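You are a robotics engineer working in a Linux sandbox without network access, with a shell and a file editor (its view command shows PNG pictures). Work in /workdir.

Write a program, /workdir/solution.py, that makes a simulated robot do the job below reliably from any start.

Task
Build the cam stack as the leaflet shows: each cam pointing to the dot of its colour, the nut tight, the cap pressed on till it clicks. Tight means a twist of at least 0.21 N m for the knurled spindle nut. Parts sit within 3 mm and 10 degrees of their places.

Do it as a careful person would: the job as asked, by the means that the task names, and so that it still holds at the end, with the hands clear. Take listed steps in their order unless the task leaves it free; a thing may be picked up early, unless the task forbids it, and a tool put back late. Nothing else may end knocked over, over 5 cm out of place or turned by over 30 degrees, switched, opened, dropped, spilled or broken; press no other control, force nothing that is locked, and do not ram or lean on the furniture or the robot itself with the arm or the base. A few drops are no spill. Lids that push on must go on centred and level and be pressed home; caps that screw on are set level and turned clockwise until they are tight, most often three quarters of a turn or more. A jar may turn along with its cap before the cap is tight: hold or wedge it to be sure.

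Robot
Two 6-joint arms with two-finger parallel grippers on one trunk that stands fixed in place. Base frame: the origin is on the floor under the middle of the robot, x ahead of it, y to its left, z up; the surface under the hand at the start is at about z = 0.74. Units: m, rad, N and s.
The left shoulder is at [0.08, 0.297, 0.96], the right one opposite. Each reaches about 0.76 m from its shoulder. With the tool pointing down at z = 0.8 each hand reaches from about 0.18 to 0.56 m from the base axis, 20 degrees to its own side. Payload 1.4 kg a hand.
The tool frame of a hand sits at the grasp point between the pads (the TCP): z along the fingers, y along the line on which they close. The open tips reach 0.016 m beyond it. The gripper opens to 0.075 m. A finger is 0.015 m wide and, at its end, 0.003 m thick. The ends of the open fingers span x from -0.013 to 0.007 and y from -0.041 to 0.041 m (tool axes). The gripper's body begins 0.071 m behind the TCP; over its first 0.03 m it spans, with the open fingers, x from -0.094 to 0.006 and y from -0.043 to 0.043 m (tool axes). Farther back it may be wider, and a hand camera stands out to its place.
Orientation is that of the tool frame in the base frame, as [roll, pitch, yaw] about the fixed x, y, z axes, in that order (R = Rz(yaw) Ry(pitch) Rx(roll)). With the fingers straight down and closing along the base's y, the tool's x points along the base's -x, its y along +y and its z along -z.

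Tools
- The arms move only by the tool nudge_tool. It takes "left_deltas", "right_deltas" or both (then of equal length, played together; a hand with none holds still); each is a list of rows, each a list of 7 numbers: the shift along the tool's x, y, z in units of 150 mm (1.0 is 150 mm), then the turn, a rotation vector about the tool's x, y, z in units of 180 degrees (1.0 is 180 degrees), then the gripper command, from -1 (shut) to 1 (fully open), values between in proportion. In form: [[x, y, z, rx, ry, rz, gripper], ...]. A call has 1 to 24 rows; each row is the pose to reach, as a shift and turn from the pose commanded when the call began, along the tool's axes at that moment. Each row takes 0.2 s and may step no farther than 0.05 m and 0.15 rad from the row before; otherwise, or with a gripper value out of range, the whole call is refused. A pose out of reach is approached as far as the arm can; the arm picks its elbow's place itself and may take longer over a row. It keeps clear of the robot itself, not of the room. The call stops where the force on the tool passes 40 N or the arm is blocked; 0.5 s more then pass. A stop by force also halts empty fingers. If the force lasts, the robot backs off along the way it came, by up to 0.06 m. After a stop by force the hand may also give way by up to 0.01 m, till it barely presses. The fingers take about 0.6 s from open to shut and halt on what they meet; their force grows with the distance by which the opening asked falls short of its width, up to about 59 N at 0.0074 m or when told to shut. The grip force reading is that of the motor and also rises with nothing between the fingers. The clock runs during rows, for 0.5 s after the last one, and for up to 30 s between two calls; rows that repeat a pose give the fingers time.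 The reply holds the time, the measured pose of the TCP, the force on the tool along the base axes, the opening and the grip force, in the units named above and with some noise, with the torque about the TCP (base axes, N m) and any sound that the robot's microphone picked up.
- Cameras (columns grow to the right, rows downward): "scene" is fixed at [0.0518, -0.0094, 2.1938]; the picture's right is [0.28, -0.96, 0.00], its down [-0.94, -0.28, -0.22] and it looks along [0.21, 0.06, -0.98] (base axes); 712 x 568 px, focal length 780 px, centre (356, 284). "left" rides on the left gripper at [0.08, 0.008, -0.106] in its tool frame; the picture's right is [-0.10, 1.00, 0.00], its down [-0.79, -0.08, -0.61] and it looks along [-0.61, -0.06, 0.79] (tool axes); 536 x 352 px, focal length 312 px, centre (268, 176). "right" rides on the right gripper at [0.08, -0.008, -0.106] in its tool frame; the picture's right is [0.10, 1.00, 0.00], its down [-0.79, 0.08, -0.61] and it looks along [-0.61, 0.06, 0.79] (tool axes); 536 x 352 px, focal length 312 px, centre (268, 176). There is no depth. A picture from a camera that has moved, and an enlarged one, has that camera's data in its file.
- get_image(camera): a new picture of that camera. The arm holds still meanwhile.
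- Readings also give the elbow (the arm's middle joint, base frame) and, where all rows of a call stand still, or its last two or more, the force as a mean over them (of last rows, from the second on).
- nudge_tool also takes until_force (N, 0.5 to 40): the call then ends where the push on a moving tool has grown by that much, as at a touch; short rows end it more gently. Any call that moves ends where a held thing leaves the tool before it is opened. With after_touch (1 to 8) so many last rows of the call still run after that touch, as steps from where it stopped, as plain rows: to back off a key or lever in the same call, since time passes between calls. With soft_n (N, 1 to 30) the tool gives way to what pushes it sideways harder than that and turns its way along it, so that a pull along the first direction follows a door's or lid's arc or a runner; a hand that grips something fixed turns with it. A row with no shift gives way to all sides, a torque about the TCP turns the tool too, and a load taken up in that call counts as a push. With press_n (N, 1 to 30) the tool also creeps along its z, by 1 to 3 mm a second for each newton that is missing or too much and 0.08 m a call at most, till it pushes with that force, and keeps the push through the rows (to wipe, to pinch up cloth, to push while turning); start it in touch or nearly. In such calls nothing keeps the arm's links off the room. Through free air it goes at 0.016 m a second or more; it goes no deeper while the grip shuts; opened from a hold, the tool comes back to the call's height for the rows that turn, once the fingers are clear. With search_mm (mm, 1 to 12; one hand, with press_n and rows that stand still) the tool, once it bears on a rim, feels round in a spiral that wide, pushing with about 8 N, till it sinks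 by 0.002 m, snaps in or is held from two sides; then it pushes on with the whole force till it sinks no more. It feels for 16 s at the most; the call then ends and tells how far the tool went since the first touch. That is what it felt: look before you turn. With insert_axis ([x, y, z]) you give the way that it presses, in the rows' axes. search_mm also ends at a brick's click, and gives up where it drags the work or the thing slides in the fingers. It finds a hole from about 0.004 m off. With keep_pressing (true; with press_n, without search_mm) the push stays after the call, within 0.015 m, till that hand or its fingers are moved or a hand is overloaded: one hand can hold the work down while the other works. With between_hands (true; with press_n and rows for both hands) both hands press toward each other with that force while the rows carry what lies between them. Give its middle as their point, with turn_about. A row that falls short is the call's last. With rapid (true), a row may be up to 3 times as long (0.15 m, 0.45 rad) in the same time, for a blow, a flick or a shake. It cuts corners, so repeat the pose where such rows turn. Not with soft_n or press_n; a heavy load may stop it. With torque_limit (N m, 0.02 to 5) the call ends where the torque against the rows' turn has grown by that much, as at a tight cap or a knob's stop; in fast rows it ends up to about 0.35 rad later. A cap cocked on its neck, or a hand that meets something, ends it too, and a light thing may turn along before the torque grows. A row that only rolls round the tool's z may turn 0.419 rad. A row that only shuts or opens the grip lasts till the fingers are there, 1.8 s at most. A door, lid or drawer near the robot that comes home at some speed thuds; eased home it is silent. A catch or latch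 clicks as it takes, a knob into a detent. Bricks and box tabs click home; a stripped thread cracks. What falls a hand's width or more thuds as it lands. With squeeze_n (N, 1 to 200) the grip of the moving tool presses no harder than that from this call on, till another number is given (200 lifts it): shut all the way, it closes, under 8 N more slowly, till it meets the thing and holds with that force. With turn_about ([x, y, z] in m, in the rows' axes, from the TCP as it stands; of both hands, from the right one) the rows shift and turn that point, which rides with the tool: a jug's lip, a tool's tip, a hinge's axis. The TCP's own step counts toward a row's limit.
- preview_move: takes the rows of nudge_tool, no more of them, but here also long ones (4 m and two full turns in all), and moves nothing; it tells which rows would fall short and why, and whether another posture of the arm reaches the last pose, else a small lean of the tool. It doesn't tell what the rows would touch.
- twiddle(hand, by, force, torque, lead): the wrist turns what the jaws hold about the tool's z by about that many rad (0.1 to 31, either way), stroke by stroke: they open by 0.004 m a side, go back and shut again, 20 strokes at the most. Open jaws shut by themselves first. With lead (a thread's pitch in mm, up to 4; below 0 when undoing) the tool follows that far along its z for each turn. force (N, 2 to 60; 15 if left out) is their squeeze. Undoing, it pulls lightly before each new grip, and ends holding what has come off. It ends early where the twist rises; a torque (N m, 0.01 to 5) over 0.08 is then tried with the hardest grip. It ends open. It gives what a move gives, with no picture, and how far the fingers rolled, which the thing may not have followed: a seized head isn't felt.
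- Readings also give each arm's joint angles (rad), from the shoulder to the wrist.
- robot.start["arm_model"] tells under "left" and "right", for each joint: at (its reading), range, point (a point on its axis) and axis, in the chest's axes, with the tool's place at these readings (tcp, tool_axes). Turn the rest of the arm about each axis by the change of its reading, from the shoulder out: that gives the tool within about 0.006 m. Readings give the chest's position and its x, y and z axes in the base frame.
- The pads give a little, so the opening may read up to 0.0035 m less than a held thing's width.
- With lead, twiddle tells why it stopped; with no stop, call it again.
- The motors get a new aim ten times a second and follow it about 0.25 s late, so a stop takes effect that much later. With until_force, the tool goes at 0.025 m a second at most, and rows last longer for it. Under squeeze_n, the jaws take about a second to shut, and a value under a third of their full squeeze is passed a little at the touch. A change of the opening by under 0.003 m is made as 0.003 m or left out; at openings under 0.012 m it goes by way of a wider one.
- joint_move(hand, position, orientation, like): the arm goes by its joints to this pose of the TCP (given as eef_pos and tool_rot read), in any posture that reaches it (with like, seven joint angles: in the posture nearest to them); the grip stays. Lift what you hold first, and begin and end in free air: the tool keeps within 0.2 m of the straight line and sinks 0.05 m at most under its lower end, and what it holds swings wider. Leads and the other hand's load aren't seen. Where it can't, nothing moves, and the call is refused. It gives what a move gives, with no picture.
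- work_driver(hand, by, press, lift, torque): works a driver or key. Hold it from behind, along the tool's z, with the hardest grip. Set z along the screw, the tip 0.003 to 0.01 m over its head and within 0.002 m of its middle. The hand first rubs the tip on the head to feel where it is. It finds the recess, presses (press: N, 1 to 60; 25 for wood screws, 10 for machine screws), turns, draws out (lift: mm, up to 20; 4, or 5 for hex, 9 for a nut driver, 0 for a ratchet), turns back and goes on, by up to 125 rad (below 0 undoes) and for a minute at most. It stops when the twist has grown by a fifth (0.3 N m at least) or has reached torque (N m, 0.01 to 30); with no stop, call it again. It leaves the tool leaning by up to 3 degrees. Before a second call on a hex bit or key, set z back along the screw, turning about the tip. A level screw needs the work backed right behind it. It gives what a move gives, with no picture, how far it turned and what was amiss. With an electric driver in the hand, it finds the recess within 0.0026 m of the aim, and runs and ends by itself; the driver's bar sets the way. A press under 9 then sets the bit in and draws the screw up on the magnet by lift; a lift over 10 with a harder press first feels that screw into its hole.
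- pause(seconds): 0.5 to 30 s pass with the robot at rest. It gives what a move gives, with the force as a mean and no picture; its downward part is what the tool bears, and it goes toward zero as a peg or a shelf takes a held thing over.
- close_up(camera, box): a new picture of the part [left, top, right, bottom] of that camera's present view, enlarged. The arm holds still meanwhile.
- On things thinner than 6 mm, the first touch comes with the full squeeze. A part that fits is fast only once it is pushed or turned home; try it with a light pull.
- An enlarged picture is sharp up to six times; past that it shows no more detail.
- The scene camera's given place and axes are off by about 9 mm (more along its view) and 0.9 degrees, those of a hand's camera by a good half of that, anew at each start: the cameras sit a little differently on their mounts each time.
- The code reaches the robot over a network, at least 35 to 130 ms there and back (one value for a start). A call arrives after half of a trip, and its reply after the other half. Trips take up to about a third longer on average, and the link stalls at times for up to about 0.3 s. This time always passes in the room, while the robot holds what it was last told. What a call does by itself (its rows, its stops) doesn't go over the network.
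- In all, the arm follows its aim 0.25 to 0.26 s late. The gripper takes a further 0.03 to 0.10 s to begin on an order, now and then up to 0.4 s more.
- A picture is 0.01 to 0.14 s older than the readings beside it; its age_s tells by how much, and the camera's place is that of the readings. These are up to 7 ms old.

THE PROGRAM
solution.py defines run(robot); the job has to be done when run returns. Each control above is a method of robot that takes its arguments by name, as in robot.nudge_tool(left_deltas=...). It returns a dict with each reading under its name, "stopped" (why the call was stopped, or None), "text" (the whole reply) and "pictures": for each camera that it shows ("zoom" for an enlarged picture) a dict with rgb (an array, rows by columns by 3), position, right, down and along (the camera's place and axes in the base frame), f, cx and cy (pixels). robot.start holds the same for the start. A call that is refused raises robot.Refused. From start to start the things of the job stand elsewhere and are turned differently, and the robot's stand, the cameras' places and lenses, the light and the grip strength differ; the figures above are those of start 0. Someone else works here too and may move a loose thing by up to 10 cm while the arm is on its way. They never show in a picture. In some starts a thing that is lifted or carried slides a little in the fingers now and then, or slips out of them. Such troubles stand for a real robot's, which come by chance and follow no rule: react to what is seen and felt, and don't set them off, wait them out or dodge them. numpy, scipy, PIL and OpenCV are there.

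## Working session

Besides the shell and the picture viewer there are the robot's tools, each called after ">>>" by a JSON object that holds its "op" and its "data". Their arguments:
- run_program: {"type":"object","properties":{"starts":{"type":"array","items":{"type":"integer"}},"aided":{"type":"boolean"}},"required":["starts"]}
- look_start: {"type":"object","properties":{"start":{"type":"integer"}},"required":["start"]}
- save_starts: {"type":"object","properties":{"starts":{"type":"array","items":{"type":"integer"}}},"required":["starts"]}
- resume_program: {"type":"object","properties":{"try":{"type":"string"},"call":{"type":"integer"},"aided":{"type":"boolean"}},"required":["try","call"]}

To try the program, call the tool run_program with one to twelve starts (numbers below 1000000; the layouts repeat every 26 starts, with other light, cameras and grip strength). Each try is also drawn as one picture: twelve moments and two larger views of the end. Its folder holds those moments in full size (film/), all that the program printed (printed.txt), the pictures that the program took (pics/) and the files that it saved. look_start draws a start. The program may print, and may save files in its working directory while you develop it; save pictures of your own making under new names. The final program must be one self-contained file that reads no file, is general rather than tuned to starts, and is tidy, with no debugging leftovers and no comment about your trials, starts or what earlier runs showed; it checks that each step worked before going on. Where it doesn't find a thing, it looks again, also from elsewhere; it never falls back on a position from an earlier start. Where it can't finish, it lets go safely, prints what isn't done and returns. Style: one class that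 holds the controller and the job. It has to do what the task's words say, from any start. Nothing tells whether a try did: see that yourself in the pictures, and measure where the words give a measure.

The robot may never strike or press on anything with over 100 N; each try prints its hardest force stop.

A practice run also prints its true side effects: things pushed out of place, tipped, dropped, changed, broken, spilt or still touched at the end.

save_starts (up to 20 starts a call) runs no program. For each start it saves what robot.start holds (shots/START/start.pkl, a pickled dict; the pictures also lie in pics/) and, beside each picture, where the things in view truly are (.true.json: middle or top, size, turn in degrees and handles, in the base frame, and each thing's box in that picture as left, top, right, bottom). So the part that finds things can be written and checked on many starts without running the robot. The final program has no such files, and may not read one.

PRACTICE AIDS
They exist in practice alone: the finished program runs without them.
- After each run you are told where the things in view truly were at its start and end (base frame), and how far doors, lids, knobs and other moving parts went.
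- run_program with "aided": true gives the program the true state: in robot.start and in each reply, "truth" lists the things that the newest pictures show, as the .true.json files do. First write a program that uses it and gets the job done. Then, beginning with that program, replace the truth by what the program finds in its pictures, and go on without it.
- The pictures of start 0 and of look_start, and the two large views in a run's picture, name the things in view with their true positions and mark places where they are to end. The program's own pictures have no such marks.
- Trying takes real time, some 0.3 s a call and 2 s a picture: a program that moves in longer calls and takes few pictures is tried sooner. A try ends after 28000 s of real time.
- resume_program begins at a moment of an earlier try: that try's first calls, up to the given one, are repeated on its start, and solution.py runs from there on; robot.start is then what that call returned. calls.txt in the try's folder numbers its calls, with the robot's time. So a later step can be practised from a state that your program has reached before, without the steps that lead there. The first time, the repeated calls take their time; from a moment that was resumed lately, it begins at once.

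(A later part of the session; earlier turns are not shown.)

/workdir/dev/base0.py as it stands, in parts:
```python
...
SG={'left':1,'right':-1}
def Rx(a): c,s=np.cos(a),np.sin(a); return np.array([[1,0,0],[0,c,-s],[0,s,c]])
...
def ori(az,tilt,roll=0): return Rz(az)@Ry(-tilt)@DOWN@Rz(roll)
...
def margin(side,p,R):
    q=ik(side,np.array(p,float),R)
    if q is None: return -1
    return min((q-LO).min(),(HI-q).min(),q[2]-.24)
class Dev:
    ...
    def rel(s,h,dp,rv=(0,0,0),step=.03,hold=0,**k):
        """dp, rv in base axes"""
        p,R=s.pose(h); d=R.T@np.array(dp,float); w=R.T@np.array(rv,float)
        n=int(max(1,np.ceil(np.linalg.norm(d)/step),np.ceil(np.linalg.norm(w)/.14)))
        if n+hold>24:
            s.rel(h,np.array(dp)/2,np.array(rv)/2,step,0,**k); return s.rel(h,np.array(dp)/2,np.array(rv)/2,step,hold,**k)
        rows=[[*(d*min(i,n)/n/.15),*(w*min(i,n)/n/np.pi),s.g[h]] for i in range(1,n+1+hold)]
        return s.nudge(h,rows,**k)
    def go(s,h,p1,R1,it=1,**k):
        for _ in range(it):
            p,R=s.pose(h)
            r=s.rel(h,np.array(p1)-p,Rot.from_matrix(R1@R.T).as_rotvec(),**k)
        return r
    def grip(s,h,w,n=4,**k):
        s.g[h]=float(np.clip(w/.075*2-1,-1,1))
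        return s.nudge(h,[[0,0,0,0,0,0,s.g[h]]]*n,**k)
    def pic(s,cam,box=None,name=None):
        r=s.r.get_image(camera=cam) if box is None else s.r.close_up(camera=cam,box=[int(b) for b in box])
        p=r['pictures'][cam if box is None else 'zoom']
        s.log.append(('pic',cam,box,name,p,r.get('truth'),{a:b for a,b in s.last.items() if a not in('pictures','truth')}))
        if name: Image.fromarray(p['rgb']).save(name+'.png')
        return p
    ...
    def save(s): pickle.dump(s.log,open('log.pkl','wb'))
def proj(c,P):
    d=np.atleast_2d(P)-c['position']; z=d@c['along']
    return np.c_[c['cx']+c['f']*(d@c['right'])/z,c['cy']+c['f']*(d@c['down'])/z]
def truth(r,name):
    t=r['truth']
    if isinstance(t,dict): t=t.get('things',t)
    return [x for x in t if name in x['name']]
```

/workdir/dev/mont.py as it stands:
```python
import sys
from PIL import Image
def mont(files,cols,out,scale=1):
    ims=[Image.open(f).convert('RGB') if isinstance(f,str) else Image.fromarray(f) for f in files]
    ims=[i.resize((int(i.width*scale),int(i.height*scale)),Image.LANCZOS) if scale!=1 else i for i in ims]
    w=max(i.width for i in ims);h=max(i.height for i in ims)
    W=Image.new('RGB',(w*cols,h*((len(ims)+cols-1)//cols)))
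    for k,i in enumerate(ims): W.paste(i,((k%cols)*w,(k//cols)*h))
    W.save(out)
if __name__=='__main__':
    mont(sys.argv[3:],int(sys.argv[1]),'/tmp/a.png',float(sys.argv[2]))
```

```bash
cd /workdir/dev; cat > a4.py <<'E'
from base0 import *
import sys
np.set_printoptions(precision=1,suppress=True,linewidth=200,formatter={'float':lambda x:f'{x:6.1f}'})
o=pickle.load(open(sys.argv[1],'rb'))
pq=None
for k,(tag,path,q,qi,F,M,t) in enumerate(o):
    if pq is not None and (k<16 or 30<k<40 or 56<k<64 or 80<k<90 or k>100):
        print(f'{tag:9s} dc',(path[-1]-pc)*1e3,'dq',(q-pq)*1e3,'e',(path[-1]-q)*1e3)
    pq=q;pc=path[-1]
E
python3 a4.py ../runs/008_start6/out.pkl
```

```text
hold      dc [   0.0   -0.0    0.0   -0.0    0.0   -0.0] dq [   2.0    0.0    0.0  -12.0    0.0    7.0] e [   2.4   13.3    9.3  -13.8    2.3    9.1]
hold      dc [   0.0    0.0    0.0    0.0    0.0    0.0] dq [   0.0    0.0    0.0    0.0    0.0    0.0] e [   2.4   13.3    9.3  -13.8    2.3    9.1]
hold      dc [   0.0    0.0    0.0    0.0    0.0    0.0] dq [   0.0    0.0    0.0    0.0    0.0    0.0] e [   2.4   13.3    9.3  -13.8    2.3    9.1]
r1_0.03   dc [   4.9   -8.3  -16.5  -17.4   11.3   14.9] dq [   2.0   -2.0    2.0  -12.0    6.0   11.0] e [   5.4    7.0   -9.2  -19.2    7.6   12.9]
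hold      dc [   0.0    0.0    0.0    0.0    0.0    0.0] dq [   2.0    2.0   -2.0   -2.0    3.0    3.0] e [   3.4    5.0   -7.2  -17.2    4.6    9.9]
r1_0.03   dc [  -1.1   16.5   18.1   33.1    0.1  -32.8] dq [   0.0    0.0    9.0    2.0    0.0   -8.0] e [   2.3   21.6    1.9   13.9    4.7  -14.8]
r1_0.03   dc [   9.0  -25.1    6.7  -27.3    1.7   19.4] dq [  10.0   -2.0    3.0   -2.0    0.0   -2.0] e [   1.3   -1.5    5.6  -11.4    6.4    6.6]
r1_0.03   dc [ -20.1   14.0  -25.2   -1.8   -6.9    3.8] dq [  -7.0    2.0   -1.0   -2.0   -2.0    3.0] e [ -11.8   10.5  -18.7  -11.3    1.5    7.4]
r1_0.03   dc [  11.4   -1.4   34.9   30.8    0.5    0.1] dq [  -2.0   -2.0   10.0    0.0    0.0    0.0] e [   1.6   11.1    6.2   19.5    2.0    7.5]
r1_0.03   dc [   2.6    0.2  -31.0   -9.3   -5.8  -12.2] dq [   2.0    2.0   -3.0    7.0    0.0   -1.0] e [   2.2    9.3  -21.8    3.2   -3.7   -3.8]
hold      dc [   0.0    0.0    0.0    0.0    0.0    0.0] dq [   0.0    0.0   -4.0    0.0    0.0    0.0] e [   2.2    9.3  -17.8    3.2   -3.7   -3.8]
r1_0.03   dc [  -7.3   18.0   28.8  -13.1    1.7    0.4] dq [  -2.0    7.0    0.0    0.0    0.0    0.0] e [  -3.1   20.3   10.9   -9.9   -2.1   -3.3]
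r1_0.03   dc [   3.9  -19.9  -19.5   19.2  -12.4   10.8] dq [   2.0    1.0    0.0    0.0   -1.0    1.0] e [  -1.2   -0.5   -8.6    9.3  -13.5    6.5]
r1_0.03   dc [ -18.4   17.8   14.2  -23.4   23.4  -20.3] dq [ -14.0    2.0    0.0   -5.0    1.0   -3.0] e [  -5.5   15.3    5.6   -9.2    8.9  -10.8]
r1_0.03   dc [   9.1  -24.6  -12.1   20.1  -23.3   -0.2] dq [   4.0    2.0    0.0    0.0   -1.0    0.0] e [  -0.5  -11.3   -6.5   10.9  -13.3  -11.1]
r3_0.03   dc [  -4.7   20.1    9.8    7.5   13.9    4.3] dq [   0.0    0.0    0.0    2.0   14.0    0.0] e [   3.0    2.9   -5.4   -3.0    7.4   14.7]
r3_0.03   dc [   9.0  -11.5   15.9   10.9    1.8  -28.9] dq [   6.0    0.0    0.0    0.0    2.0   -3.0] e [   6.0   -8.5   10.4    7.9    7.2  -11.2]
r3_0.03   dc [ -33.2   32.4  -30.6   13.7  -26.0   41.1] dq [ -15.0    5.0   -4.0   12.0   -7.0   17.0] e [ -12.2   18.9  -16.1    9.6  -11.7   12.9]
r3_0.03   dc [ -23.8  -32.7    2.1  -10.2   -8.5   -7.6] dq [ -25.0    2.0   -1.0    0.0   -9.0    5.0] e [ -11.0  -15.8  -13.0   -0.6  -11.2    0.2]
hold      dc [   0.0    0.0    0.0    0.0    0.0    0.0] dq [   0.0   -2.0    0.0    0.0    0.0    0.0] e [ -11.0  -13.8  -13.0   -0.6  -11.2    0.2]
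r3_0.03   dc [  56.0  -14.3   47.2  -35.6    6.4  -16.4] dq [  40.0   -4.0   17.0  -15.0    0.0   -3.0] e [   5.1  -24.1   17.2  -21.2   -4.8  -13.1]
r3_0.03   dc [ -27.3   51.0   -5.3   15.0   -6.7   26.0] dq [ -13.0    6.0    4.0   -2.0   -1.0    3.0] e [  -9.2   20.9    7.8   -4.2  -10.5    9.9]
r3_0.03   dc [  23.5  -27.9  -25.9   41.2    2.8  -40.8] dq [   7.0    1.0    0.0   23.0   -2.0  -17.0] e [   7.3   -8.1  -18.1   13.9   -5.7  -14.0]
r3_0.03   dc [  -0.1   18.1   19.4   -2.2   36.6   33.9] dq [   1.0    0.0    0.0    5.0   17.0    7.0] e [   6.2   10.0    1.4    6.7   13.9   13.0]
r8_0.03   dc [ -20.8  -22.3  -15.5  -12.6  -23.4  -13.5] dq [ -14.0    0.0    0.0   -7.0   -7.0   -2.0] e [ -12.8  -15.6   -6.2  -16.0  -12.2  -15.9]
r8_0.03   dc [  22.9   26.1  -24.1   35.5   24.8   58.9] dq [   5.0    0.0   -7.0    2.0    4.0   30.0] e [   5.1   10.4  -23.4   17.5    8.6   13.0]
hold      dc [   0.0    0.0    0.0    0.0    0.0    0.0] dq [   0.0    2.0   -7.0    7.0    0.0    0.0] e [   5.1    8.4  -16.4   10.5    8.6   13.0]
r8_0.03   dc [   6.0  -25.7   50.4   16.2  -19.0  -13.7] dq [   7.0   -4.0   22.0   14.0   -2.0    0.0] e [   4.1  -13.2   12.1   12.7   -8.4   -0.7]
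r8_0.03   dc [   4.2    3.1   -7.0  -16.3  -12.6    0.9] dq [   4.0    0.0    0.0    1.0  -11.0    0.0] e [   4.3  -10.1    5.1   -4.7  -10.0    0.1]
r8_0.03   dc [ -20.6  -22.9  -28.3  -37.7   10.9  -20.3] dq [  -5.0   -7.0   -5.0  -26.0    0.0   -9.0] e [ -11.3  -26.1  -18.2  -16.3    0.9  -11.2]
r8_0.03   dc [  -8.8   29.5  -16.1   51.6   12.5   23.7] dq [ -11.0   -3.0  -17.0   23.0    6.0    5.0] e [  -9.1    6.5  -17.3   12.3    7.4    7.5]
r1_0.012  dc [   8.0    9.5    8.4    6.5   -2.9   12.4] dq [   3.0    0.0    0.0   -2.0    2.0    0.0] e [   3.9   -1.0   -7.3   -5.6    6.1    9.4]
r1_0.012  dc [  -0.4   -1.5    7.2   10.7   -0.0  -12.0] dq [   0.0    0.0    2.0    0.0    0.0    0.0] e [   3.5   -2.5   -2.1    5.1    6.1   -2.6]
hold      dc [   0.0    0.0    0.0    0.0    0.0    0.0] dq [   0.0    0.0    0.0    0.0    0.0    0.0] e [   3.5   -2.5   -2.1    5.1    6.1   -2.6]
r1_0.012  dc [  -2.1  -16.1   -6.4  -12.4  -14.9   18.2] dq [   0.0    0.0    0.0    0.0   -4.0    2.0] e [   1.4  -18.6   -8.5   -7.2   -4.8   13.6]
r1_0.012  dc [ -15.7   -2.0   -2.5   14.3    1.5   -2.6] dq [  -5.0    0.0   -2.0    0.0    0.0    0.0] e [  -9.3  -20.6   -9.0    7.0   -3.3   11.0]
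r1_0.012  dc [   1.9   14.0   15.3   -6.6   17.2   -6.1] dq [  -2.0    0.0    0.0    0.0    4.0    1.0] e [  -5.4   -6.6    6.3    0.4    9.9    3.9]
r1_0.012  dc [  19.4    6.0   -4.3    4.1   -8.4   -5.2] dq [   5.0    0.0    2.0    0.0    0.0   -1.0] e [   9.0   -0.6   -0.0    4.6    1.5   -0.4]
r1_0.012  dc [ -10.9  -14.7   -0.0  -17.2   -1.3    4.3] dq [   0.0    0.0    0.0   -3.0    0.0    1.0] e [  -1.9  -15.3   -0.0   -9.7    0.2    2.9]
hold      dc [   0.0    0.0    0.0    0.0    0.0    0.0] dq [  -1.0   -1.0    0.0   -6.0    0.0    0.0] e [  -0.9  -14.3   -0.0   -3.7    0.2    2.9]
d8_1      dc [   3.9   -3.8    1.9    4.7   -5.9   -7.5] dq [   0.0    0.0    0.0    0.0   -4.0   -2.0] e [   1.6  -10.9   -2.2    4.1   -0.8   -1.9]
d8_1      dc [  -0.3    4.5   -0.3   -4.2    4.5   13.7] dq [   2.0    0.0    0.0    0.0    2.0    6.0] e [  -0.7   -6.4   -2.5   -0.1    1.7    5.8]
d8_1      dc [  -2.4    4.6  -10.6    9.8    7.5  -14.5] dq [   0.0    0.0   -5.0    4.0    7.0   -4.0] e [  -3.0   -1.8   -8.1    5.7    2.2   -4.7]
d8_1      dc [  -8.3   -7.2    2.0    1.9   -0.9   14.0] dq [  -9.0   -1.0    2.0    5.0    2.0    5.0] e [  -2.3   -8.0   -8.1    2.7   -0.7    4.3]
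d8_1      dc [  11.8    0.6   13.0   -6.4  -13.0   -0.5] dq [  10.0    0.0    5.0   -2.0   -9.0    4.0] e [  -0.5   -7.4   -0.1   -1.7   -4.7   -0.2]
d8_1      dc [  -3.3    5.2   -6.6   -9.4    0.9   -7.2] dq [  -3.0    0.0   -2.0   -3.0    0.0   -2.0] e [  -0.8   -2.2   -4.7   -8.1   -3.7   -5.4]
d8_1      dc [  -5.9  -15.2   -1.3   11.6    6.4   -5.0] dq [  -2.0    0.0    0.0    0.0    2.0   -3.0] e [  -4.7  -17.4   -6.0    3.5    0.6   -7.4]
d8_1      dc [  11.5    9.4   11.3    0.3    4.3   -1.3] dq [   5.0    0.0    0.0    1.0    2.0   -6.0] e [   1.8   -8.0    5.3    2.8    3.0   -2.7]
d8_1      dc [ -11.3   -5.7  -11.3   -5.3  -12.7   10.4] dq [  -7.0    0.0    0.0   -1.0   -6.0    4.0] e [  -2.5  -13.7   -6.1   -1.5   -3.8    3.7]
d16_1     dc [  14.3    2.3    1.5    1.6   10.6  -12.6] dq [   9.0    0.0    0.0    1.0    6.0   -7.0] e [   2.8  -11.4   -4.5   -0.9    0.8   -2.0]
d16_1     dc [ -11.8    8.3    1.2    6.1   -5.5    5.2] dq [  -7.0    0.0    0.0    4.0   -4.0    0.0] e [  -1.9   -3.1   -3.3    1.2   -0.7    3.2]
d16_1     dc [   0.5  -10.0    1.7  -12.7    8.3   -2.7] dq [   0.0   -2.0    0.0   -5.0    5.0    2.0] e [  -1.4  -11.1   -1.7   -6.5    2.6   -1.5]
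d16_1     dc [   7.3    6.7   -0.4   12.6  -13.8   -2.4] dq [   4.0    0.0    0.0    1.0   -8.0   -2.0] e [   1.9   -4.3   -2.1    5.1   -3.3   -1.9]
d16_1     dc [ -11.0   -9.8   -1.9  -14.6   12.7   -2.5] dq [  -7.0    0.0    0.0   -1.0    7.0   -2.0] e [  -2.1  -14.2   -4.0   -8.5    2.5   -2.5]
d16_1     dc [   5.1    7.9   -6.4    3.8  -11.7    5.2] dq [   3.0    0.0   -2.0    0.0   -7.0    2.0] e [  -0.1   -6.2   -8.4   -4.7   -2.2    0.7]
d16_1     dc [  11.0   -1.1    3.4    5.1    8.8    7.6] dq [   7.0    0.0    0.0    0.0    5.0    3.0] e [   4.0   -7.4   -5.0    0.5    1.6    5.3]
d16_1     dc [ -16.8    3.3    7.0    3.7   -1.5  -10.6] dq [ -10.0    0.0    0.0    5.0    0.0   -5.0] e [  -2.9   -4.1    2.0   -0.9    0.1   -0.3]
d16_1     dc [  -0.0   -5.2    3.8   -6.5    6.1    6.6] dq [  -2.0   -2.0    0.0   -2.0    5.0    2.0] e [  -0.9   -7.2    5.8   -5.3    1.3    4.3]
d16_1     dc [  13.4    3.2   -4.4   -3.1   -0.1   -3.9] dq [   9.0    0.0    0.0   -2.0    0.0    0.0] e [   3.5   -4.0    1.5   -6.4    1.1    0.4]
d10_2     dc [ -15.0    4.7   -0.6    6.8   -4.0    6.4] dq [  -7.0    0.0   11.0   -3.0   -2.0    7.0] e [  -4.4    0.7  -10.2    3.4   -0.9   -0.2]
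d10_2     dc [   2.2   -1.0  -13.4   -9.5   -5.3   -4.2] dq [   0.0    2.0  -21.0   -4.0   -5.0   -5.0] e [  -2.3   -2.3   -2.6   -2.1   -1.2    0.6]
d10_2     dc [   0.1   -4.8   12.3    3.9    5.8   -2.9] dq [  -2.0    0.0    3.0    4.0    5.0   -2.0] e [  -0.2   -7.2    6.8   -2.2   -0.5   -0.3]
d10_2     dc [   0.5    6.4    0.9    1.0  -11.4    8.7] dq [   3.0    0.0    7.0    0.0  -10.0   14.0] e [  -2.7   -0.7    0.7   -1.2   -1.9   -5.7]
d10_2     dc [  12.1  -11.7    0.4   -1.5   15.6    1.8] dq [  13.0   -2.0    4.0   -4.0   12.0   -2.0] e [  -3.6  -10.4   -2.9    1.3    1.6   -1.9]
d10_2     dc [  -9.5   15.5  -13.3   -3.4  -13.5   -0.4] dq [ -14.0    2.0  -11.0   -1.0  -10.0   -5.0] e [   0.9    3.1   -5.2   -1.1   -1.8    2.7]
d10_2     dc [   5.0   -9.5    3.9   11.4   -2.5   -9.7] dq [   5.0   -2.0    2.0    7.0   -4.0   -9.0] e [   1.0   -4.4   -3.3    3.4   -0.3    2.0]
d10_2     dc [   5.6   -0.3   13.1   -3.1   13.4   -1.2] dq [   7.0    0.0   16.0    0.0   12.0    0.0] e [  -0.4   -4.7   -6.2    0.3    1.1    0.8]
d10_2     dc [  -9.8   -1.5   -7.7   -2.6    0.7   -0.3] dq [ -12.0    0.0  -11.0   -2.0   -1.0   -2.0] e [   1.8   -6.2   -2.8   -0.3    2.8    2.5]
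d10_2     dc [  10.7   10.2   -8.4   -9.3  -10.6    4.6] dq [  12.0    0.0   -7.0   -5.0   -7.0    4.0] e [   0.5    4.1   -4.2   -4.6   -0.8    3.1]
```

```bash
cd /workdir/dev
cat > head.py <<'E'
import itertools
from types import SimpleNamespace as Record

import cv2
import numpy as np
from scipy.optimize import least_squares
from scipy.spatial.transform import Rotation

MM = 0.001
DEG = np.pi / 180
UP = np.array([0.0, 0.0, 1.0])
DOWN = np.diag([-1.0, 1.0, -1.0])


def unit(v):
    return v / np.maximum(np.linalg.norm(v, axis=-1, keepdims=True), 1e-12)


def wrap(angle):
    return (angle + np.pi) % (2 * np.pi) - np.pi


def spin(vector):
    return cv2.Rodrigues(np.asarray(vector, float))[0]


def spin_of(matrix):
    return Rotation.from_matrix(matrix).as_rotvec()


def rot_x(a):
    return np.array([[1, 0, 0], [0, np.cos(a), -np.sin(a)], [0, np.sin(a), np.cos(a)]])


def rot_y(a):
    return np.array([[np.cos(a), 0, np.sin(a)], [0, 1, 0], [-np.sin(a), 0, np.cos(a)]])


def rot_z(a):
    return np.array([[np.cos(a), -np.sin(a), 0], [np.sin(a), np.cos(a), 0], [0, 0, 1]])


def frame(position=(0, 0, 0), rotation=np.eye(3)):
    pose = np.eye(4)
    pose[:3, :3], pose[:3, 3] = rotation, position
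    return pose


def inverse(pose):
    return frame(-pose[:3, :3].T @ pose[:3, 3], pose[:3, :3].T)


def apply(pose, points):
    return np.asarray(points) @ pose[:3, :3].T + pose[:3, 3]


def moved(pose, step):
    """The pose shifted by step[:3] and turned about its own origin by step[3:], both in outer axes."""
    return frame(pose[:3, 3] + step[:3], spin(step[3:]) @ pose[:3, :3])


def gap(target, pose):
    """The step that moved() needs to bring pose to target."""
    return np.r_[target[:3, 3] - pose[:3, 3], spin_of(target[:3, :3] @ pose[:3, :3].T)]


def angle_between(a, b):
    return np.arccos(np.clip(unit(a) @ unit(b), -1, 1))


def turn_onto(a, b):
    """The least rotation that turns direction a onto direction b."""
    axis = np.cross(a, b)
    if np.linalg.norm(axis) < 1e-9:
        axis = np.cross(a, [0.6, 0.48, 0.64])
    return spin(unit(axis) * angle_between(a, b))


E
cat > v1.py <<'E'
    # ------------------------------------------------------------------ shapes

    @staticmethod
    def lathe(profile, angles=None, closed=True, spacing=1.0, faint=()):
        """Edge samples of a body given by loops (radius, height) in mm; a radius may vary with the angle."""
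        angles = np.arange(72) * 5 * DEG if angles is None else angles
        loops = np.array([np.c_[r * np.cos(angles), r * np.sin(angles), np.full(len(angles), z)] for r, z in profile])
        ahead = np.roll(loops, -1, axis=1)
        normals = unit(np.cross(np.roll(ahead, -1, axis=0) - loops, np.roll(loops, -1, axis=0) - ahead))
        rows = []
        for k in range(len(loops)):
            if closed or 0 < k < len(loops) - 1:
                length = np.linalg.norm(ahead[k] - loops[k], axis=1)
                rows.append(np.c_[(loops[k] + ahead[k]) / 2, unit(ahead[k] - loops[k]), normals[k - 1], normals[k],
                                  length, np.full(len(angles), 0.3 if k in faint else 1.0)])
            rise = loops[(k + 1) % len(loops)] - loops[k]
            if (closed or k < len(loops) - 1) and abs(rise[0, 2]) > 1.2:
                count = int(np.ceil(abs(rise[0, 2]) / spacing))
                for share in (np.arange(count) + 0.5) / count:
                    rows.append(np.c_[loops[k] + share * rise, unit(rise), np.roll(normals[k], 1, axis=0), normals[k],
                                      np.linalg.norm(rise, axis=1) / count, np.ones(len(angles))])
        return np.vstack(rows)

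    @staticmethod
    def shape(edges, slabs):
        """A shape from edge samples and from solid slabs (bottom, top, inner radius, outer radius), all in mm."""
        creased = np.einsum('ij,ij->i', edges[:, 6:9], edges[:, 9:12]) < np.cos(25 * DEG)
        slabs = [(z0 * MM, z1 * MM, np.broadcast_to(r0, 360) * MM, np.broadcast_to(r1, 360) * MM)
                 for z0, z1, r0, r1 in slabs]
        points = edges[:, :3] * MM
        return Record(points=points, tangents=edges[:, 3:6], left=edges[:, 6:9], right=edges[:, 9:12],
                      length=edges[:, 12] * MM, trust=edges[:, 13], creased=creased, slabs=slabs,
                      reach=np.linalg.norm(points, axis=1).max(), width=np.linalg.norm(points[:, :2], axis=1).max())

    @staticmethod
    def hexagon(flats, angles):
        return flats / 2 / np.cos(angles % (60 * DEG) - 30 * DEG)

    @staticmethod
    def teardrop(base, nose, tip, angles):
        """Radius of the hull of a circle at the origin and a smaller one whose far side lies at tip."""
        normals = np.arange(1440) * 0.25 * DEG
        support = np.maximum(base, (tip - nose) * np.cos(normals) + nose)
        return (support / np.maximum(np.cos(angles[:, None] - normals), 1e-6)).min(axis=1)

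    @staticmethod
    def hidden(points, eye, bodies):
        """Which points are screened from the eye by one of the (shape, pose) bodies."""
        blocked = np.zeros(len(points), bool)
        for shape, pose in bodies:
            back = inverse(pose)
            start = apply(back, points)
            way = unit(apply(back, eye) - start)
            rate = np.where(np.abs(way[:, 2]) < 1e-6, 1e-6, way[:, 2])
            level = np.maximum(np.einsum('ij,ij->i', way[:, :2], way[:, :2]), 1e-9)
            nearest = -np.einsum('ij,ij->i', start[:, :2], way[:, :2]) / level
            miss = np.linalg.norm(start[:, :2] + nearest[:, None] * way[:, :2], axis=1)
            for bottom, top, inner, outer in shape.slabs:
                half = np.sqrt(np.maximum(outer.max() ** 2 - miss ** 2, 0) / level)
                a, b = (bottom - start[:, 2]) / rate, (top - start[:, 2]) / rate
                enter = np.maximum(np.maximum(np.minimum(a, b), nearest - half), 0.3 * MM)
                leave = np.minimum(np.maximum(a, b), nearest + half)
                rays = np.flatnonzero((leave > enter) & ~blocked)
                steps = enter[rays, None] + (leave - enter)[rays, None] * np.linspace(0.01, 0.99, 9)
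                x = start[rays, 0, None] + steps * way[rays, 0, None]
                y = start[rays, 1, None] + steps * way[rays, 1, None]
                sector, radius = np.rint(np.arctan2(y, x) / DEG).astype(int) % 360, np.hypot(x, y)
                blocked[rays] = ((radius > inner[sector]) & (radius < outer[sector])).any(axis=1)
        return blocked

    def visible(self, shape, pose, eye, others=()):
        """Indices of the edge samples that show from the eye, and whether each lies on an outline."""
        towards = apply(inverse(pose), eye) - shape.points
        left = np.einsum('ij,ij->i', shape.left, towards) > 0
        right = np.einsum('ij,ij->i', shape.right, towards) > 0
        index = np.flatnonzero((left != right) | (left & shape.creased))
        index = index[~self.hidden(apply(pose, shape.points[index]), eye, [(shape, pose), *others])]
        return index, (left != right)[index]

    # ---------------------------------------------------------------- pictures

    @staticmethod
    def make_view(picture, pose):
        """A picture with the pose of its camera (columns: right, down, along, position)."""
        rgb = np.asarray(picture['rgb'])
        return Record(rgb=rgb, smooth=cv2.GaussianBlur(rgb.astype(np.float32), (0, 0), 0.8), pose=pose, f=picture['f'],
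                      centre=np.array([picture['cx'], picture['cy']]) - 0.5, size=np.array(rgb.shape[1::-1]),
                      free=np.ones(rgb.shape[:2], bool))

    @staticmethod
    def project(view, points):
        local = apply(inverse(view.pose), points)
        return view.centre + view.f * local[..., :2] / np.maximum(local[..., 2:], 1e-3)

    @staticmethod
    def ray(view, pixels):
        flat = (np.asarray(pixels, float) - view.centre) / view.f
        return unit(np.concatenate([flat, np.ones_like(flat[..., :1])], axis=-1)) @ view.pose[:3, :3].T

    def on_plane(self, view, pixels, height):
        way = self.ray(view, pixels)
        return view.pose[:3, 3] + way * (height - view.pose[2, 3]) / np.minimum(way[..., 2:], -1e-3)

    def outline(self, view, shape, pose, index):
        """Pixels, unit normals, pixel lengths and pose Jacobians of edge samples, and which are in free view."""
        points = apply(pose, shape.points[index])
        local = apply(inverse(view.pose), points)
        depth = np.maximum(local[:, 2:], 1e-3)
        flat = local[:, :2] / depth
        pixels = view.centre + view.f * flat
        tangent = shape.tangents[index] @ (view.pose[:3, :3].T @ pose[:3, :3]).T
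        tangent = view.f * (tangent[:, :2] - flat * tangent[:, 2:]) / depth
        normals = unit(tangent[:, ::-1] * [1, -1])
        pull = (view.f * np.c_[normals, -(normals * flat).sum(axis=1)] / depth) @ view.pose[:3, :3].T
        inside = ((pixels > 3) & (pixels < view.size - 4)).all(axis=1) & (local[:, 2] > 0.02)
        inside[inside] = view.free[pixels[inside, 1].astype(int), pixels[inside, 0].astype(int)]
        return (pixels, normals, np.linalg.norm(tangent, axis=1) * shape.length[index],
                np.c_[pull, np.cross(points - pose[:3, 3], pull)], inside)

    @staticmethod
    def contrast(view, pixels, normals, span):
        """Colour contrast across edges, at whole-pixel offsets from -span to span along their normals."""
        offsets = np.arange(-span - 1, span + 2)
        line = (pixels[:, None] + offsets[:, None] * normals[:, None]).astype(np.float32)
        side = (normals[:, None, ::-1] * [1.5, -1.5]).astype(np.float32)
        colour = sum(cv2.remap(view.smooth, line + k * side, None, cv2.INTER_LINEAR, borderMode=cv2.BORDER_REPLICATE)
                     for k in (-1, 0, 1)) / 3
        change = colour[:, 2:] - colour[:, :-2]
        grey = change.mean(axis=2)
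        hue = ((change - grey[..., None]) ** 2).sum(axis=2)
        return np.sqrt(grey ** 2 + hue) / (colour.mean(axis=(1, 2))[:, None] + 30)

    def edge_offsets(self, view, pixels, normals, sigma):
        """Offset and strength of the likeliest edge near each sample."""
        span = int(2.5 * sigma) + 2
        level = self.contrast(view, pixels, normals, span)
        low, mid, high = level[:, :-2], level[:, 1:-1], level[:, 2:]
        place = np.arange(-span + 1, span) + np.clip(0.5 * (high - low) / np.maximum(2 * mid - low - high, 1e-6), -1, 1)
        strength = np.where((mid >= low) & (mid > high), mid ** 2 / (mid ** 2 + 0.04 ** 2), 0)
        best = np.argmax(strength * np.sqrt(mid) * np.exp(-0.5 * (place / sigma) ** 2), axis=1)
        rows = np.arange(len(pixels))
        return place[rows, best], strength[rows, best]

    def fit(self, views, shape, pose, sigmas=(8, 5, 3, 2, 1.5, 1.2), others=(), prior=None):
        """Draws the shape's edges onto the pictures' edges. prior is a pose with the inverse covariance of its error."""
        found = Record(pose=pose, score=0.0, seen=0.0, info=np.zeros((6, 6)))
        for sigma in sigmas:
            sets = []
            shown = {}
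            for view in views:
                eye = view.pose[:3, 3]
                if eye.tobytes() not in shown:
                    shown[eye.tobytes()] = self.visible(shape, pose, eye, others)
                index, rim = shown[eye.tobytes()]
                pixels, normals, length, jacobian, inside = self.outline(view, shape, pose, index)
                if inside.sum() > 5:
                    offset, strength = self.edge_offsets(view, pixels[inside], normals[inside], sigma)
                    weight = np.minimum(length, 5) * np.where(rim, 1, 0.6 * shape.trust[index])
                    sets.append(np.c_[jacobian[inside], offset, strength, weight[inside]])
                    found.seen = max(found.seen if len(sets) > 1 else 0, length[inside].sum() / length.sum())
            if not sets:
                return Record(pose=pose, score=0.0, seen=0.0, info=np.zeros((6, 6)))
            data = np.vstack(sets)
            jacobian, offset, strength, weight = data[:, :6], data[:, 6], data[:, 7], data[:, 8]
            damping = np.diag([1 / 0.01 ** 2] * 3 + [1 / 0.3 ** 2] * 3)
            step = np.zeros(6)
            for scale in (sigma, 0.7 * sigma, 0.5 * sigma, 0.5 * sigma):
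                trust = weight * strength / (1 + ((offset - jacobian @ step) / scale) ** 2) ** 2 / (10 * sigma ** 2)
                found.info = (jacobian.T * trust) @ jacobian
                system, push = found.info + damping, jacobian.T @ (trust * offset)
                if prior is not None:
                    system, push = system + prior[1], push + prior[1] @ gap(prior[0], pose)
                step = np.linalg.solve(system, push)
            pose = found.pose = moved(pose, step)
            hits = strength * np.exp(-0.5 * ((offset - jacobian @ step) / 1.0) ** 2)
            found.score = hits @ weight / weight.sum()
        return found

E
cat > shapes_dev.py <<'E'
    def cam_shape(self, base=18.0, nose=4.5, tip=31.0, half=4.5, flats=14.6, bevel=0.8):
        angles = np.unique(np.r_[np.arange(0, 360, 5), np.arange(1, 10, 1.0), np.arange(351, 360, 1.0), 12.5, 347.5]) * DEG
        every = np.arange(360) * DEG
        rim, hole, mouth = self.teardrop(base, nose, tip, angles), self.hexagon(flats, angles), self.hexagon(flats + 2 * bevel, angles)
        edges = self.lathe([(rim, -half), (rim, half), (mouth, half), (hole, half - bevel), (hole, bevel - half), (mouth, -half)], angles)
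        return self.shape(edges, [(0.1 - half, half - 0.1, self.hexagon(flats + 2 * bevel + 0.2, every), self.teardrop(base, nose, tip, every) - 0.2),
                                  (bevel - half, half - bevel, self.hexagon(flats + 0.2, every), base - 1)])

    def tube_shape(self, outer=12.0, inner=8.5, half=4.5, ease=0.5, bevel=0.7):
        edges = self.lathe([(outer - ease, -half), (outer, ease - half), (outer, half - ease), (outer - ease, half),
                            (inner + bevel, half), (inner, half - bevel), (inner, bevel - half), (inner + bevel, -half)])
        return self.shape(edges, [(0.1 - half, half - 0.1, inner + bevel + 0.1, outer - ease - 0.1), (bevel - half, half - bevel, inner + 0.1, outer - 0.1)])

    def nut_shape(self, outer=15.7, inner=5.2, top=7.5, low=-3.5, ease=0.8, bevel=0.8, boss=10.0, foot=-7.5):
        edges = self.lathe([(boss, foot), (boss, low), (outer - ease, low), (outer, low + ease), (outer, top - ease), (outer - ease, top),
                            (inner + bevel, top), (inner, top - bevel), (inner, foot + bevel), (inner + bevel, foot)], faint=(4,))
        return self.shape(edges, [(low + 0.1, top - 0.1, inner + bevel + 0.1, outer - ease - 0.1), (low + ease, top - ease, inner + 0.1, outer - 0.1),
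                                  (foot + 0.1, low + 0.2, inner + bevel, boss - 0.1)])

    def cap_shape(self, outer=14.7, inner=4.0, top=11.0, crown=12.5, high=9.0, low=-3.0, skirt=13.0, neck=-5.0, boss=10.0, foot=-11.0, bevel=0.8):
        edges = self.lathe([(0.01, foot + 12), (inner, foot + 12), (inner, foot + bevel), (inner + bevel, foot), (boss, foot), (boss, neck), (skirt, neck), (outer, low),
                            (outer, high), (crown, top), (0.01, top)], closed=False, faint=(7, 8))
        return self.shape(edges, [(foot + 0.1, neck, inner + bevel, boss - 0.1), (neck + 0.1, top - 0.1, -1, crown - 0.1), (low, high, -1, outer - 0.1)])

    def stand_shape(self, rim=53.5, deck=13.0, ease=0.8, orbit=43.0, dot=7.3, collar=12.0, step=17.0, flats=14.0, hex_top=116.0, cone=6.0, drop=2.0, screw=4.9, thread=128.0, pin=4.0, top=172.0, blunt=1.0):
        angles = np.arange(72) * 5 * DEG
        fine = np.arange(180) * 2 * DEG
        six = self.hexagon(flats, angles)
        edges = [self.lathe([(1, 0), (rim, 0), (rim, deck - ease), (rim - ease, deck), (1, deck)], fine, False, 2, faint=(2, 3)),
                 self.lathe([(20, deck), (collar, deck), (collar, step), (1, step)], angles, False, 2),
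                 self.lathe([(collar, step), (six, step), (six, hex_top - drop), (cone, hex_top), (screw, hex_top), (screw, thread), (pin, thread + 0.01),
                             (pin, top - blunt), (pin - blunt, top), (0.01, top)], angles, False, 2, faint=(2, 3, 4, 5, 6))]
        for k in range(6):
            disc = self.lathe([(dot, deck - 1), (dot, deck), (0.01, deck)], angles[::2], False)
            disc[:, :2] += orbit * np.cos(k * 60 * DEG), orbit * np.sin(k * 60 * DEG)
            disc[:, 6:9] = [0, 0, -1]
            edges.append(disc)
        return self.shape(np.vstack(edges), [(0.1, deck - ease, -1, rim - 0.1), (deck - 1, step - 0.1, -1, collar - 0.1), (step, hex_top - drop, -1, self.hexagon(flats - 0.3, np.arange(360) * DEG)),
                                              (hex_top - drop, thread, -1, screw - 0.1), (thread, top - blunt, -1, pin - 0.1)])
E
cat > vis.py <<'E'
import pickle,glob,sys,os
D=os.path.dirname(os.path.abspath(__file__))
exec(open(D+'/head.py').read()+'class V:\n'+open(D+'/v1.py').read()+open(D+'/shapes_dev.py').read())
from mont import mont
np.set_printoptions(precision=4,suppress=True,linewidth=200)
def campose(p):
    R=np.c_[p['right'],p['down'],p['along']]; u,_,vt=np.linalg.svd(R); return frame(p['position'],u@vt)
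def mk(p): return V.make_view(p,campose(p))
def draw(J,view,items,scale=2,gamma=1,others=()):
    im=cv2.resize((255*(view.rgb/255.)**gamma).astype(np.uint8),None,fx=scale,fy=scale,interpolation=cv2.INTER_CUBIC)
    for shape,pose in items:
        idx,rim=J.visible(shape,pose,view.pose[:3,3],others)
        px,n,l,j,ins=J.outline(view,shape,pose,idx)
        for p,r in zip(px[ins],rim[ins]): cv2.circle(im,tuple(np.rint(((p+.5)*scale-.5)*16).astype(int)),14,(255,0,255) if r else (0,255,255),-1,cv2.LINE_AA,4)
    return im
E
cat > e5.py <<'E'
def run(robot):
    d=Dev(robot); rng=np.random.default_rng(1)
    S=np.array(truth(robot.start,'stand')[0]['centre']); S[2]=.74; d.log.append(('thing',truth(robot.start,'stand')[0]))
    def zoom(h,c,pts,pad=10,name=None):
        uv=proj(c,pts); lo=uv.min(0)-pad; hi=uv.max(0)+pad; m=(lo+hi)/2; w=min(max((hi-lo)[0]/2,(hi-lo)[1]/2*536/352,45),268)
        m=np.clip(m,[w,w*352/536],[536-w,352-w*352/536]); return d.pic(h,[m[0]-w,m[1]-w*352/536,m[0]+w,m[1]+w*352/536],name=name)
    for h in ('left','right'):
        az0=np.arctan2(S[1]-.3*SG[h],S[0]-.06)
        d.go(h,[.3,.2*SG[h],1.0],ori(az0,.1))
        n=0
        while n<22:
            az=az0+rng.uniform(-1,1)*1.2; tilt=rng.uniform(0,.5); R=ori(az,tilt)@Rx(rng.uniform(-.2,.2))
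            P=S+[0,0,rng.uniform(.215,.26)]+np.r_[rng.uniform(-.05,.05,2),0]-np.array([np.cos(az),np.sin(az),0])*(.03+tilt*.3)
            if margin(h,P,R)<.05: continue
            d.go(h,P,R,hold=2); c=d.pic(h,name=f'{h}{n}a')
            zoom(h,c,S+np.array([[x,y,.01] for x in(-.045,.045) for y in (-.045,.045)]),12)
            zoom(h,c,S+np.array([[0,0,.11],[0,0,.175]]),20); n+=1
            if n%4==0:
              for k in range(3):
                d.rel(h,rng.uniform(-.005,.005,3),rng.uniform(-.02,.02,3),hold=2); c=d.pic(h); zoom(h,c,S+np.array([[x,y,.01] for x in(-.045,.045) for y in (-.045,.045)]),12); zoom(h,c,S+np.array([[0,0,.11],[0,0,.175]]),20)
        d.go(h,[.28,.42*SG[h],.98],DOWN)
        for w in (.075,.05,.036,.024,0):
            d.grip(h,w); d.pic(h,name=f'{h}f{int(w*1000)}'); d.pic(h,[160,90,376,232],name=f'{h}fz{int(w*1000)}')
        d.grip(h,.075)
    d.save()
E
cat base0.py e5.py > ../solution.py
```

```text
(no output)
```

>>> {"op": "run_program", "data": {"starts": [13,5,9], "aided": true}}

```text
start 13: the program ran to its end; ended at 210 s after 332 calls; force stops 0; side effects: none; picture: runs/009_start13/film.png
truly, at the start (base frame, m): spindle stand middle [0.45, -0.004, 0.826], turned -124.0 degrees; red cam middle [0.587, 0.15, 0.744], turned -157.0 degrees; brass spacer ring middle [0.463, -0.283, 0.762], turned 96.0 degrees; white cam middle [0.465, 0.141, 0.762], turned -34.0 degrees; brass spacer ring middle [0.317, -0.418, 0.744], turned 48.0 degrees; green cam middle [0.448, 0.379, 0.762], turned -68.0 degrees; brass spacer ring middle [0.506, -0.424, 0.762], turned -97.0 degrees; yellow cam middle [0.545, 0.288, 0.762], turned 42.0 degrees; brass spacer ring middle [0.542, -0.152, 0.744], turned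 -124.0 degrees; blue cam middle [0.52, 0.36, 0.762], turned -141.0 degrees; brass spacer ring middle [0.46, -0.445, 0.762], turned -107.0 degrees; orange cam middle [0.322, 0.314, 0.744], turned -157.0 degrees; bronze bearing sleeve middle [0.456, -0.39, 0.765], turned -112.0 degrees; knurled spindle nut middle [0.503, -0.369, 0.765], turned -94.0 degrees; black spindle cap middle [0.382, -0.305, 0.769], turned 61.0 degrees; black parts board middle [0.494, 0.281, 0.749], turned -75.0 degrees
truly, at the end (base frame, m): spindle stand middle [0.438, 0.051, 0.826], turned -127.0 degrees; red cam middle [0.587, 0.15, 0.744], turned -157.0 degrees; brass spacer ring middle [0.463, -0.283, 0.762], turned 96.0 degrees; white cam middle [0.465, 0.141, 0.762], turned -34.0 degrees; brass spacer ring middle [0.317, -0.418, 0.744], turned 48.0 degrees; green cam middle [0.448, 0.379, 0.762], turned -68.0 degrees; brass spacer ring middle [0.506, -0.424, 0.762], turned -97.0 degrees; yellow cam middle [0.545, 0.288, 0.762], turned 42.0 degrees; brass spacer ring middle [0.542, -0.152, 0.744], turned -124.0 degrees; blue cam middle [0.52, 0.36, 0.762], turned -141.0 degrees; brass spacer ring middle [0.46, -0.445, 0.762], turned -107.0 degrees; orange cam middle [0.322, 0.314, 0.744], turned -157.0 degrees; bronze bearing sleeve middle [0.456, -0.39, 0.765], turned -112.0 degrees; knurled spindle nut middle [0.503, -0.369, 0.765], turned -94.0 degrees; black spindle cap middle [0.382, -0.305, 0.769], turned 61.0 degrees; black parts board middle [0.465, -0.335, 0.749], turned -94.0 degrees

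start 5: the program ran to its end; ended at 200 s after 332 calls; force stops 0; side effects: none; picture: runs/009_start5/film.png
truly, at the start (base frame, m): spindle stand middle [0.437, 0.07, 0.826], turned -87.0 degrees; red cam middle [0.506, 0.337, 0.762], turned 65.0 degrees; brass spacer ring middle [0.441, -0.167, 0.762], turned -45.0 degrees; white cam middle [0.384, 0.19, 0.754], turned 81.0 degrees; brass spacer ring middle [0.366, -0.343, 0.762], turned -118.0 degrees; green cam middle [0.418, 0.472, 0.76], turned -142.0 degrees; brass spacer ring middle [0.338, -0.175, 0.744], turned 148.0 degrees; yellow cam middle [0.498, 0.207, 0.762], turned 177.0 degrees; brass spacer ring middle [0.589, -0.093, 0.744], turned 90.0 degrees; blue cam middle [0.515, 0.421, 0.762], turned 40.0 degrees; brass spacer ring middle [0.433, -0.264, 0.762], turned -101.0 degrees; orange cam middle [0.37, 0.336, 0.762], turned 145.0 degrees; bronze bearing sleeve middle [0.328, -0.257, 0.747], turned -87.0 degrees; knurled spindle nut middle [0.495, -0.247, 0.765], turned -90.0 degrees; black spindle cap middle [0.478, -0.408, 0.751], turned 24.0 degrees; black parts board middle [0.455, -0.216, 0.749], turned -90.0 degrees
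truly, at the end (base frame, m): spindle stand middle [0.437, 0.07, 0.826], turned -87.0 degrees; red cam middle [0.506, 0.337, 0.762], turned 65.0 degrees; brass spacer ring middle [0.441, -0.167, 0.762], turned -45.0 degrees; white cam middle [0.384, 0.19, 0.754], turned 81.0 degrees; brass spacer ring middle [0.366, -0.343, 0.762], turned -118.0 degrees; green cam middle [0.418, 0.472, 0.76], turned -142.0 degrees; brass spacer ring middle [0.338, -0.175, 0.744], turned 148.0 degrees; yellow cam middle [0.498, 0.207, 0.762], turned 177.0 degrees; brass spacer ring middle [0.589, -0.093, 0.744], turned 90.0 degrees; blue cam middle [0.515, 0.421, 0.762], turned 40.0 degrees; brass spacer ring middle [0.433, -0.264, 0.762], turned -101.0 degrees; orange cam middle [0.37, 0.336, 0.762], turned 145.0 degrees; bronze bearing sleeve middle [0.328, -0.257, 0.747], turned -87.0 degrees; knurled spindle nut middle [0.495, -0.247, 0.765], turned -90.0 degrees; black spindle cap middle [0.478, -0.408, 0.751], turned 24.0 degrees; black parts board middle [0.457, 0.335, 0.749], turned -94.0 degrees

start 9: the program ran to its end; ended at 201 s after 332 calls; force stops 0; side effects: none; picture: runs/009_start9/film.png
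truly, at the start (base frame, m): spindle stand middle [0.431, -0.058, 0.826], turned -92.0 degrees; red cam middle [0.46, 0.212, 0.762], turned -52.0 degrees; brass spacer ring middle [0.385, -0.258, 0.762], turned -170.0 degrees; white cam middle [0.283, 0.05, 0.744], turned -79.0 degrees; brass spacer ring middle [0.321, -0.359, 0.762], turned -50.0 degrees; green cam middle [0.27, 0.299, 0.744], turned 166.0 degrees; brass spacer ring middle [0.241, -0.345, 0.752], turned 107.0 degrees; yellow cam middle [0.462, 0.116, 0.762], turned 19.0 degrees; brass spacer ring middle [0.557, -0.267, 0.744], turned -100.0 degrees; blue cam middle [0.461, 0.32, 0.762], turned 140.0 degrees; orange cam middle [0.346, 0.171, 0.762], turned 143.0 degrees; bronze bearing sleeve middle [0.275, -0.416, 0.765], turned 114.0 degrees; knurled spindle nut middle [0.396, -0.355, 0.765], turned -85.0 degrees; black spindle cap middle [0.362, -0.433, 0.769], turned 14.0 degrees; black parts board middle [0.354, -0.328, 0.749], turned -85.0 degrees; black parts board middle [0.41, 0.2, 0.749], turned -90.0 degrees
truly, at the end (base frame, m): spindle stand middle [0.431, -0.058, 0.826], turned -92.0 degrees; red cam middle [0.46, 0.212, 0.762], turned -52.0 degrees; brass spacer ring middle [0.385, -0.258, 0.762], turned -170.0 degrees; white cam middle [0.283, 0.05, 0.744], turned -79.0 degrees; brass spacer ring middle [0.321, -0.359, 0.762], turned -50.0 degrees; green cam middle [0.27, 0.299, 0.744], turned 166.0 degrees; brass spacer ring middle [0.241, -0.345, 0.752], turned 107.0 degrees; yellow cam middle [0.462, 0.116, 0.762], turned 19.0 degrees; brass spacer ring middle [0.557, -0.267, 0.744], turned -100.0 degrees; blue cam middle [0.461, 0.32, 0.762], turned 140.0 degrees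; brass spacer ring middle [0.293, -0.511, 0.744], turned -1.0 degrees; orange cam middle [0.346, 0.171, 0.762], turned 143.0 degrees; bronze bearing sleeve middle [0.275, -0.416, 0.765], turned 114.0 degrees; knurled spindle nut middle [0.396, -0.355, 0.765], turned -85.0 degrees; black spindle cap middle [0.362, -0.433, 0.769], turned 14.0 degrees; black parts board middle [0.354, -0.328, 0.749], turned -85.0 degrees
```

```bash
cd /workdir/dev; cat > v2.py <<'E'
    @staticmethod
    def edge_maps(image):
        """For eight directions of the normal, how clearly an edge runs at each pixel."""
        image = cv2.GaussianBlur(image.astype(np.float32), (0, 0), 0.6)
        light = cv2.blur(image.mean(axis=2), (7, 7)) + 30
        slopes = []
        for order in ((1, 0), (0, 1)):
            slope = cv2.Sobel(image, cv2.CV_32F, *order) / 4
            grey = slope.mean(axis=2, keepdims=True)
            slopes.append(np.concatenate([grey, slope - grey], axis=2) / light[..., None])
        xx, xy, yy = (slopes[0] ** 2).sum(axis=2), (slopes[0] * slopes[1]).sum(axis=2), (slopes[1] ** 2).sum(axis=2)
        across = [np.sqrt(np.maximum(np.cos(a) ** 2 * xx + np.sin(2 * a) * xy + np.sin(a) ** 2 * yy, 0))
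                  for a in np.arange(8) * np.pi / 8]
        maps = []
        for k in range(8):
            clear = np.maximum(across[k] - across[k - 4], 0).astype(np.float32)
            facing = (clear / (across[k] + 1e-6)).astype(np.float32)
            level = clear ** 2 / (clear ** 2 + 0.06 ** 2) * facing
            maps.append(cv2.GaussianBlur(level, (0, 0), 0.8))
        return np.array(maps)

    @staticmethod
    def slide(maps, pixels, normals, weight, span):
        """The mean edge response of a set of samples for every shift up to span pixels."""
        size = 2 * span + 1
        windows = np.lib.stride_tricks.sliding_window_view(maps, (size, size), axis=(1, 2))
        corner = np.clip(np.rint(pixels).astype(int) - span, 0, np.array(windows.shape[2:0:-1]) - 1)
        bins = np.rint(np.arctan2(normals[..., 1], normals[..., 0]) * 8 / np.pi).astype(int) % 8
        picked = windows[bins, corner[..., 1], corner[..., 0]]
        return np.einsum('...n,...nij->...ij', (weight / weight.sum(axis=-1, keepdims=True)).astype(np.float32), picked)

E
sed -i "s|open(D+'/v1.py').read()+|open(D+'/v1.py').read()+open(D+'/v2.py').read()+|" vis.py
cat > c1.py <<'E'
from vis import *
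import time
J=V()
def coarse(view,shape,pose,span=40):
    maps=np.pad(J.edge_maps(view.rgb),((0,0),(span+200,)*2,(span+200,)*2)); best=(-1,)
    eye=view.pose[:3,3]
    idx,rim=J.visible(shape,pose,eye)
    for sc in (.94,.97,1,1.03,1.06):
      for roll in (-4,-2,0,2,4):
        P=frame(eye+(pose[:3,3]-eye)*sc,spin(unit(pose[:3,3]-eye)*roll*DEG)@pose[:3,:3])
        px,n,l,j,ins=J.outline(view,shape,P,idx)
        k=slice(None,None,2)
        s=J.slide(maps,px[k]+span+200,n[k],l[k],span); v,u=np.unravel_index(s.argmax(),s.shape)
        if s.max()>best[0]:
            c=J.project(view,P[:3,3]); Rr=turn_onto(J.ray(view,c),J.ray(view,c+[u-span,v-span]))
            best=(s.max(),frame(eye+Rr@(P[:3,3]-eye),Rr@P[:3,:3]))
    return best
if __name__=='__main__':
    L=pickle.load(open('../runs/009_start5/log.pkl','rb'))
    t=L[0][1]; S=frame([*t['centre'][:2],.74],rot_z(t['yaw']*DEG))
    pics=[x for x in L if x[0]=='pic']; sh=J.stand_shape(); ims=[]
    for i in (0,3):
        vs=[mk(p[4]) for p in pics[3*i:3*i+3]]
        t0=time.time(); s,P=coarse(vs[0],sh,S); t1=time.time(); f=J.fit(vs[:1],sh,P,(4,3,2,1.5)); f2=J.fit(vs,sh,f.pose,(5,3,2,1.5,1.2)); print(s,f.score,f2.score,gap(f2.pose,S),t1-t0,time.time()-t1)
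        ims+=[draw(J,v,[(sh,f2.pose)],1.2) for v in vs]
    mont(ims,3,'/tmp/a.png')
E
python3 c1.py
```

```text
0.48671937 0.6481707225217946 0.5672413965662513 [ 0.011  -0.0028  0.0197 -0.0472 -0.0526  0.0459] 0.3008246421813965 0.10440301895141602
0.48871922 0.7095961203746578 0.6059333848333839 [ 0.0119  0.0067  0.0052 -0.0077 -0.0445  0.0564] 0.2307584285736084 0.11617684364318848
```

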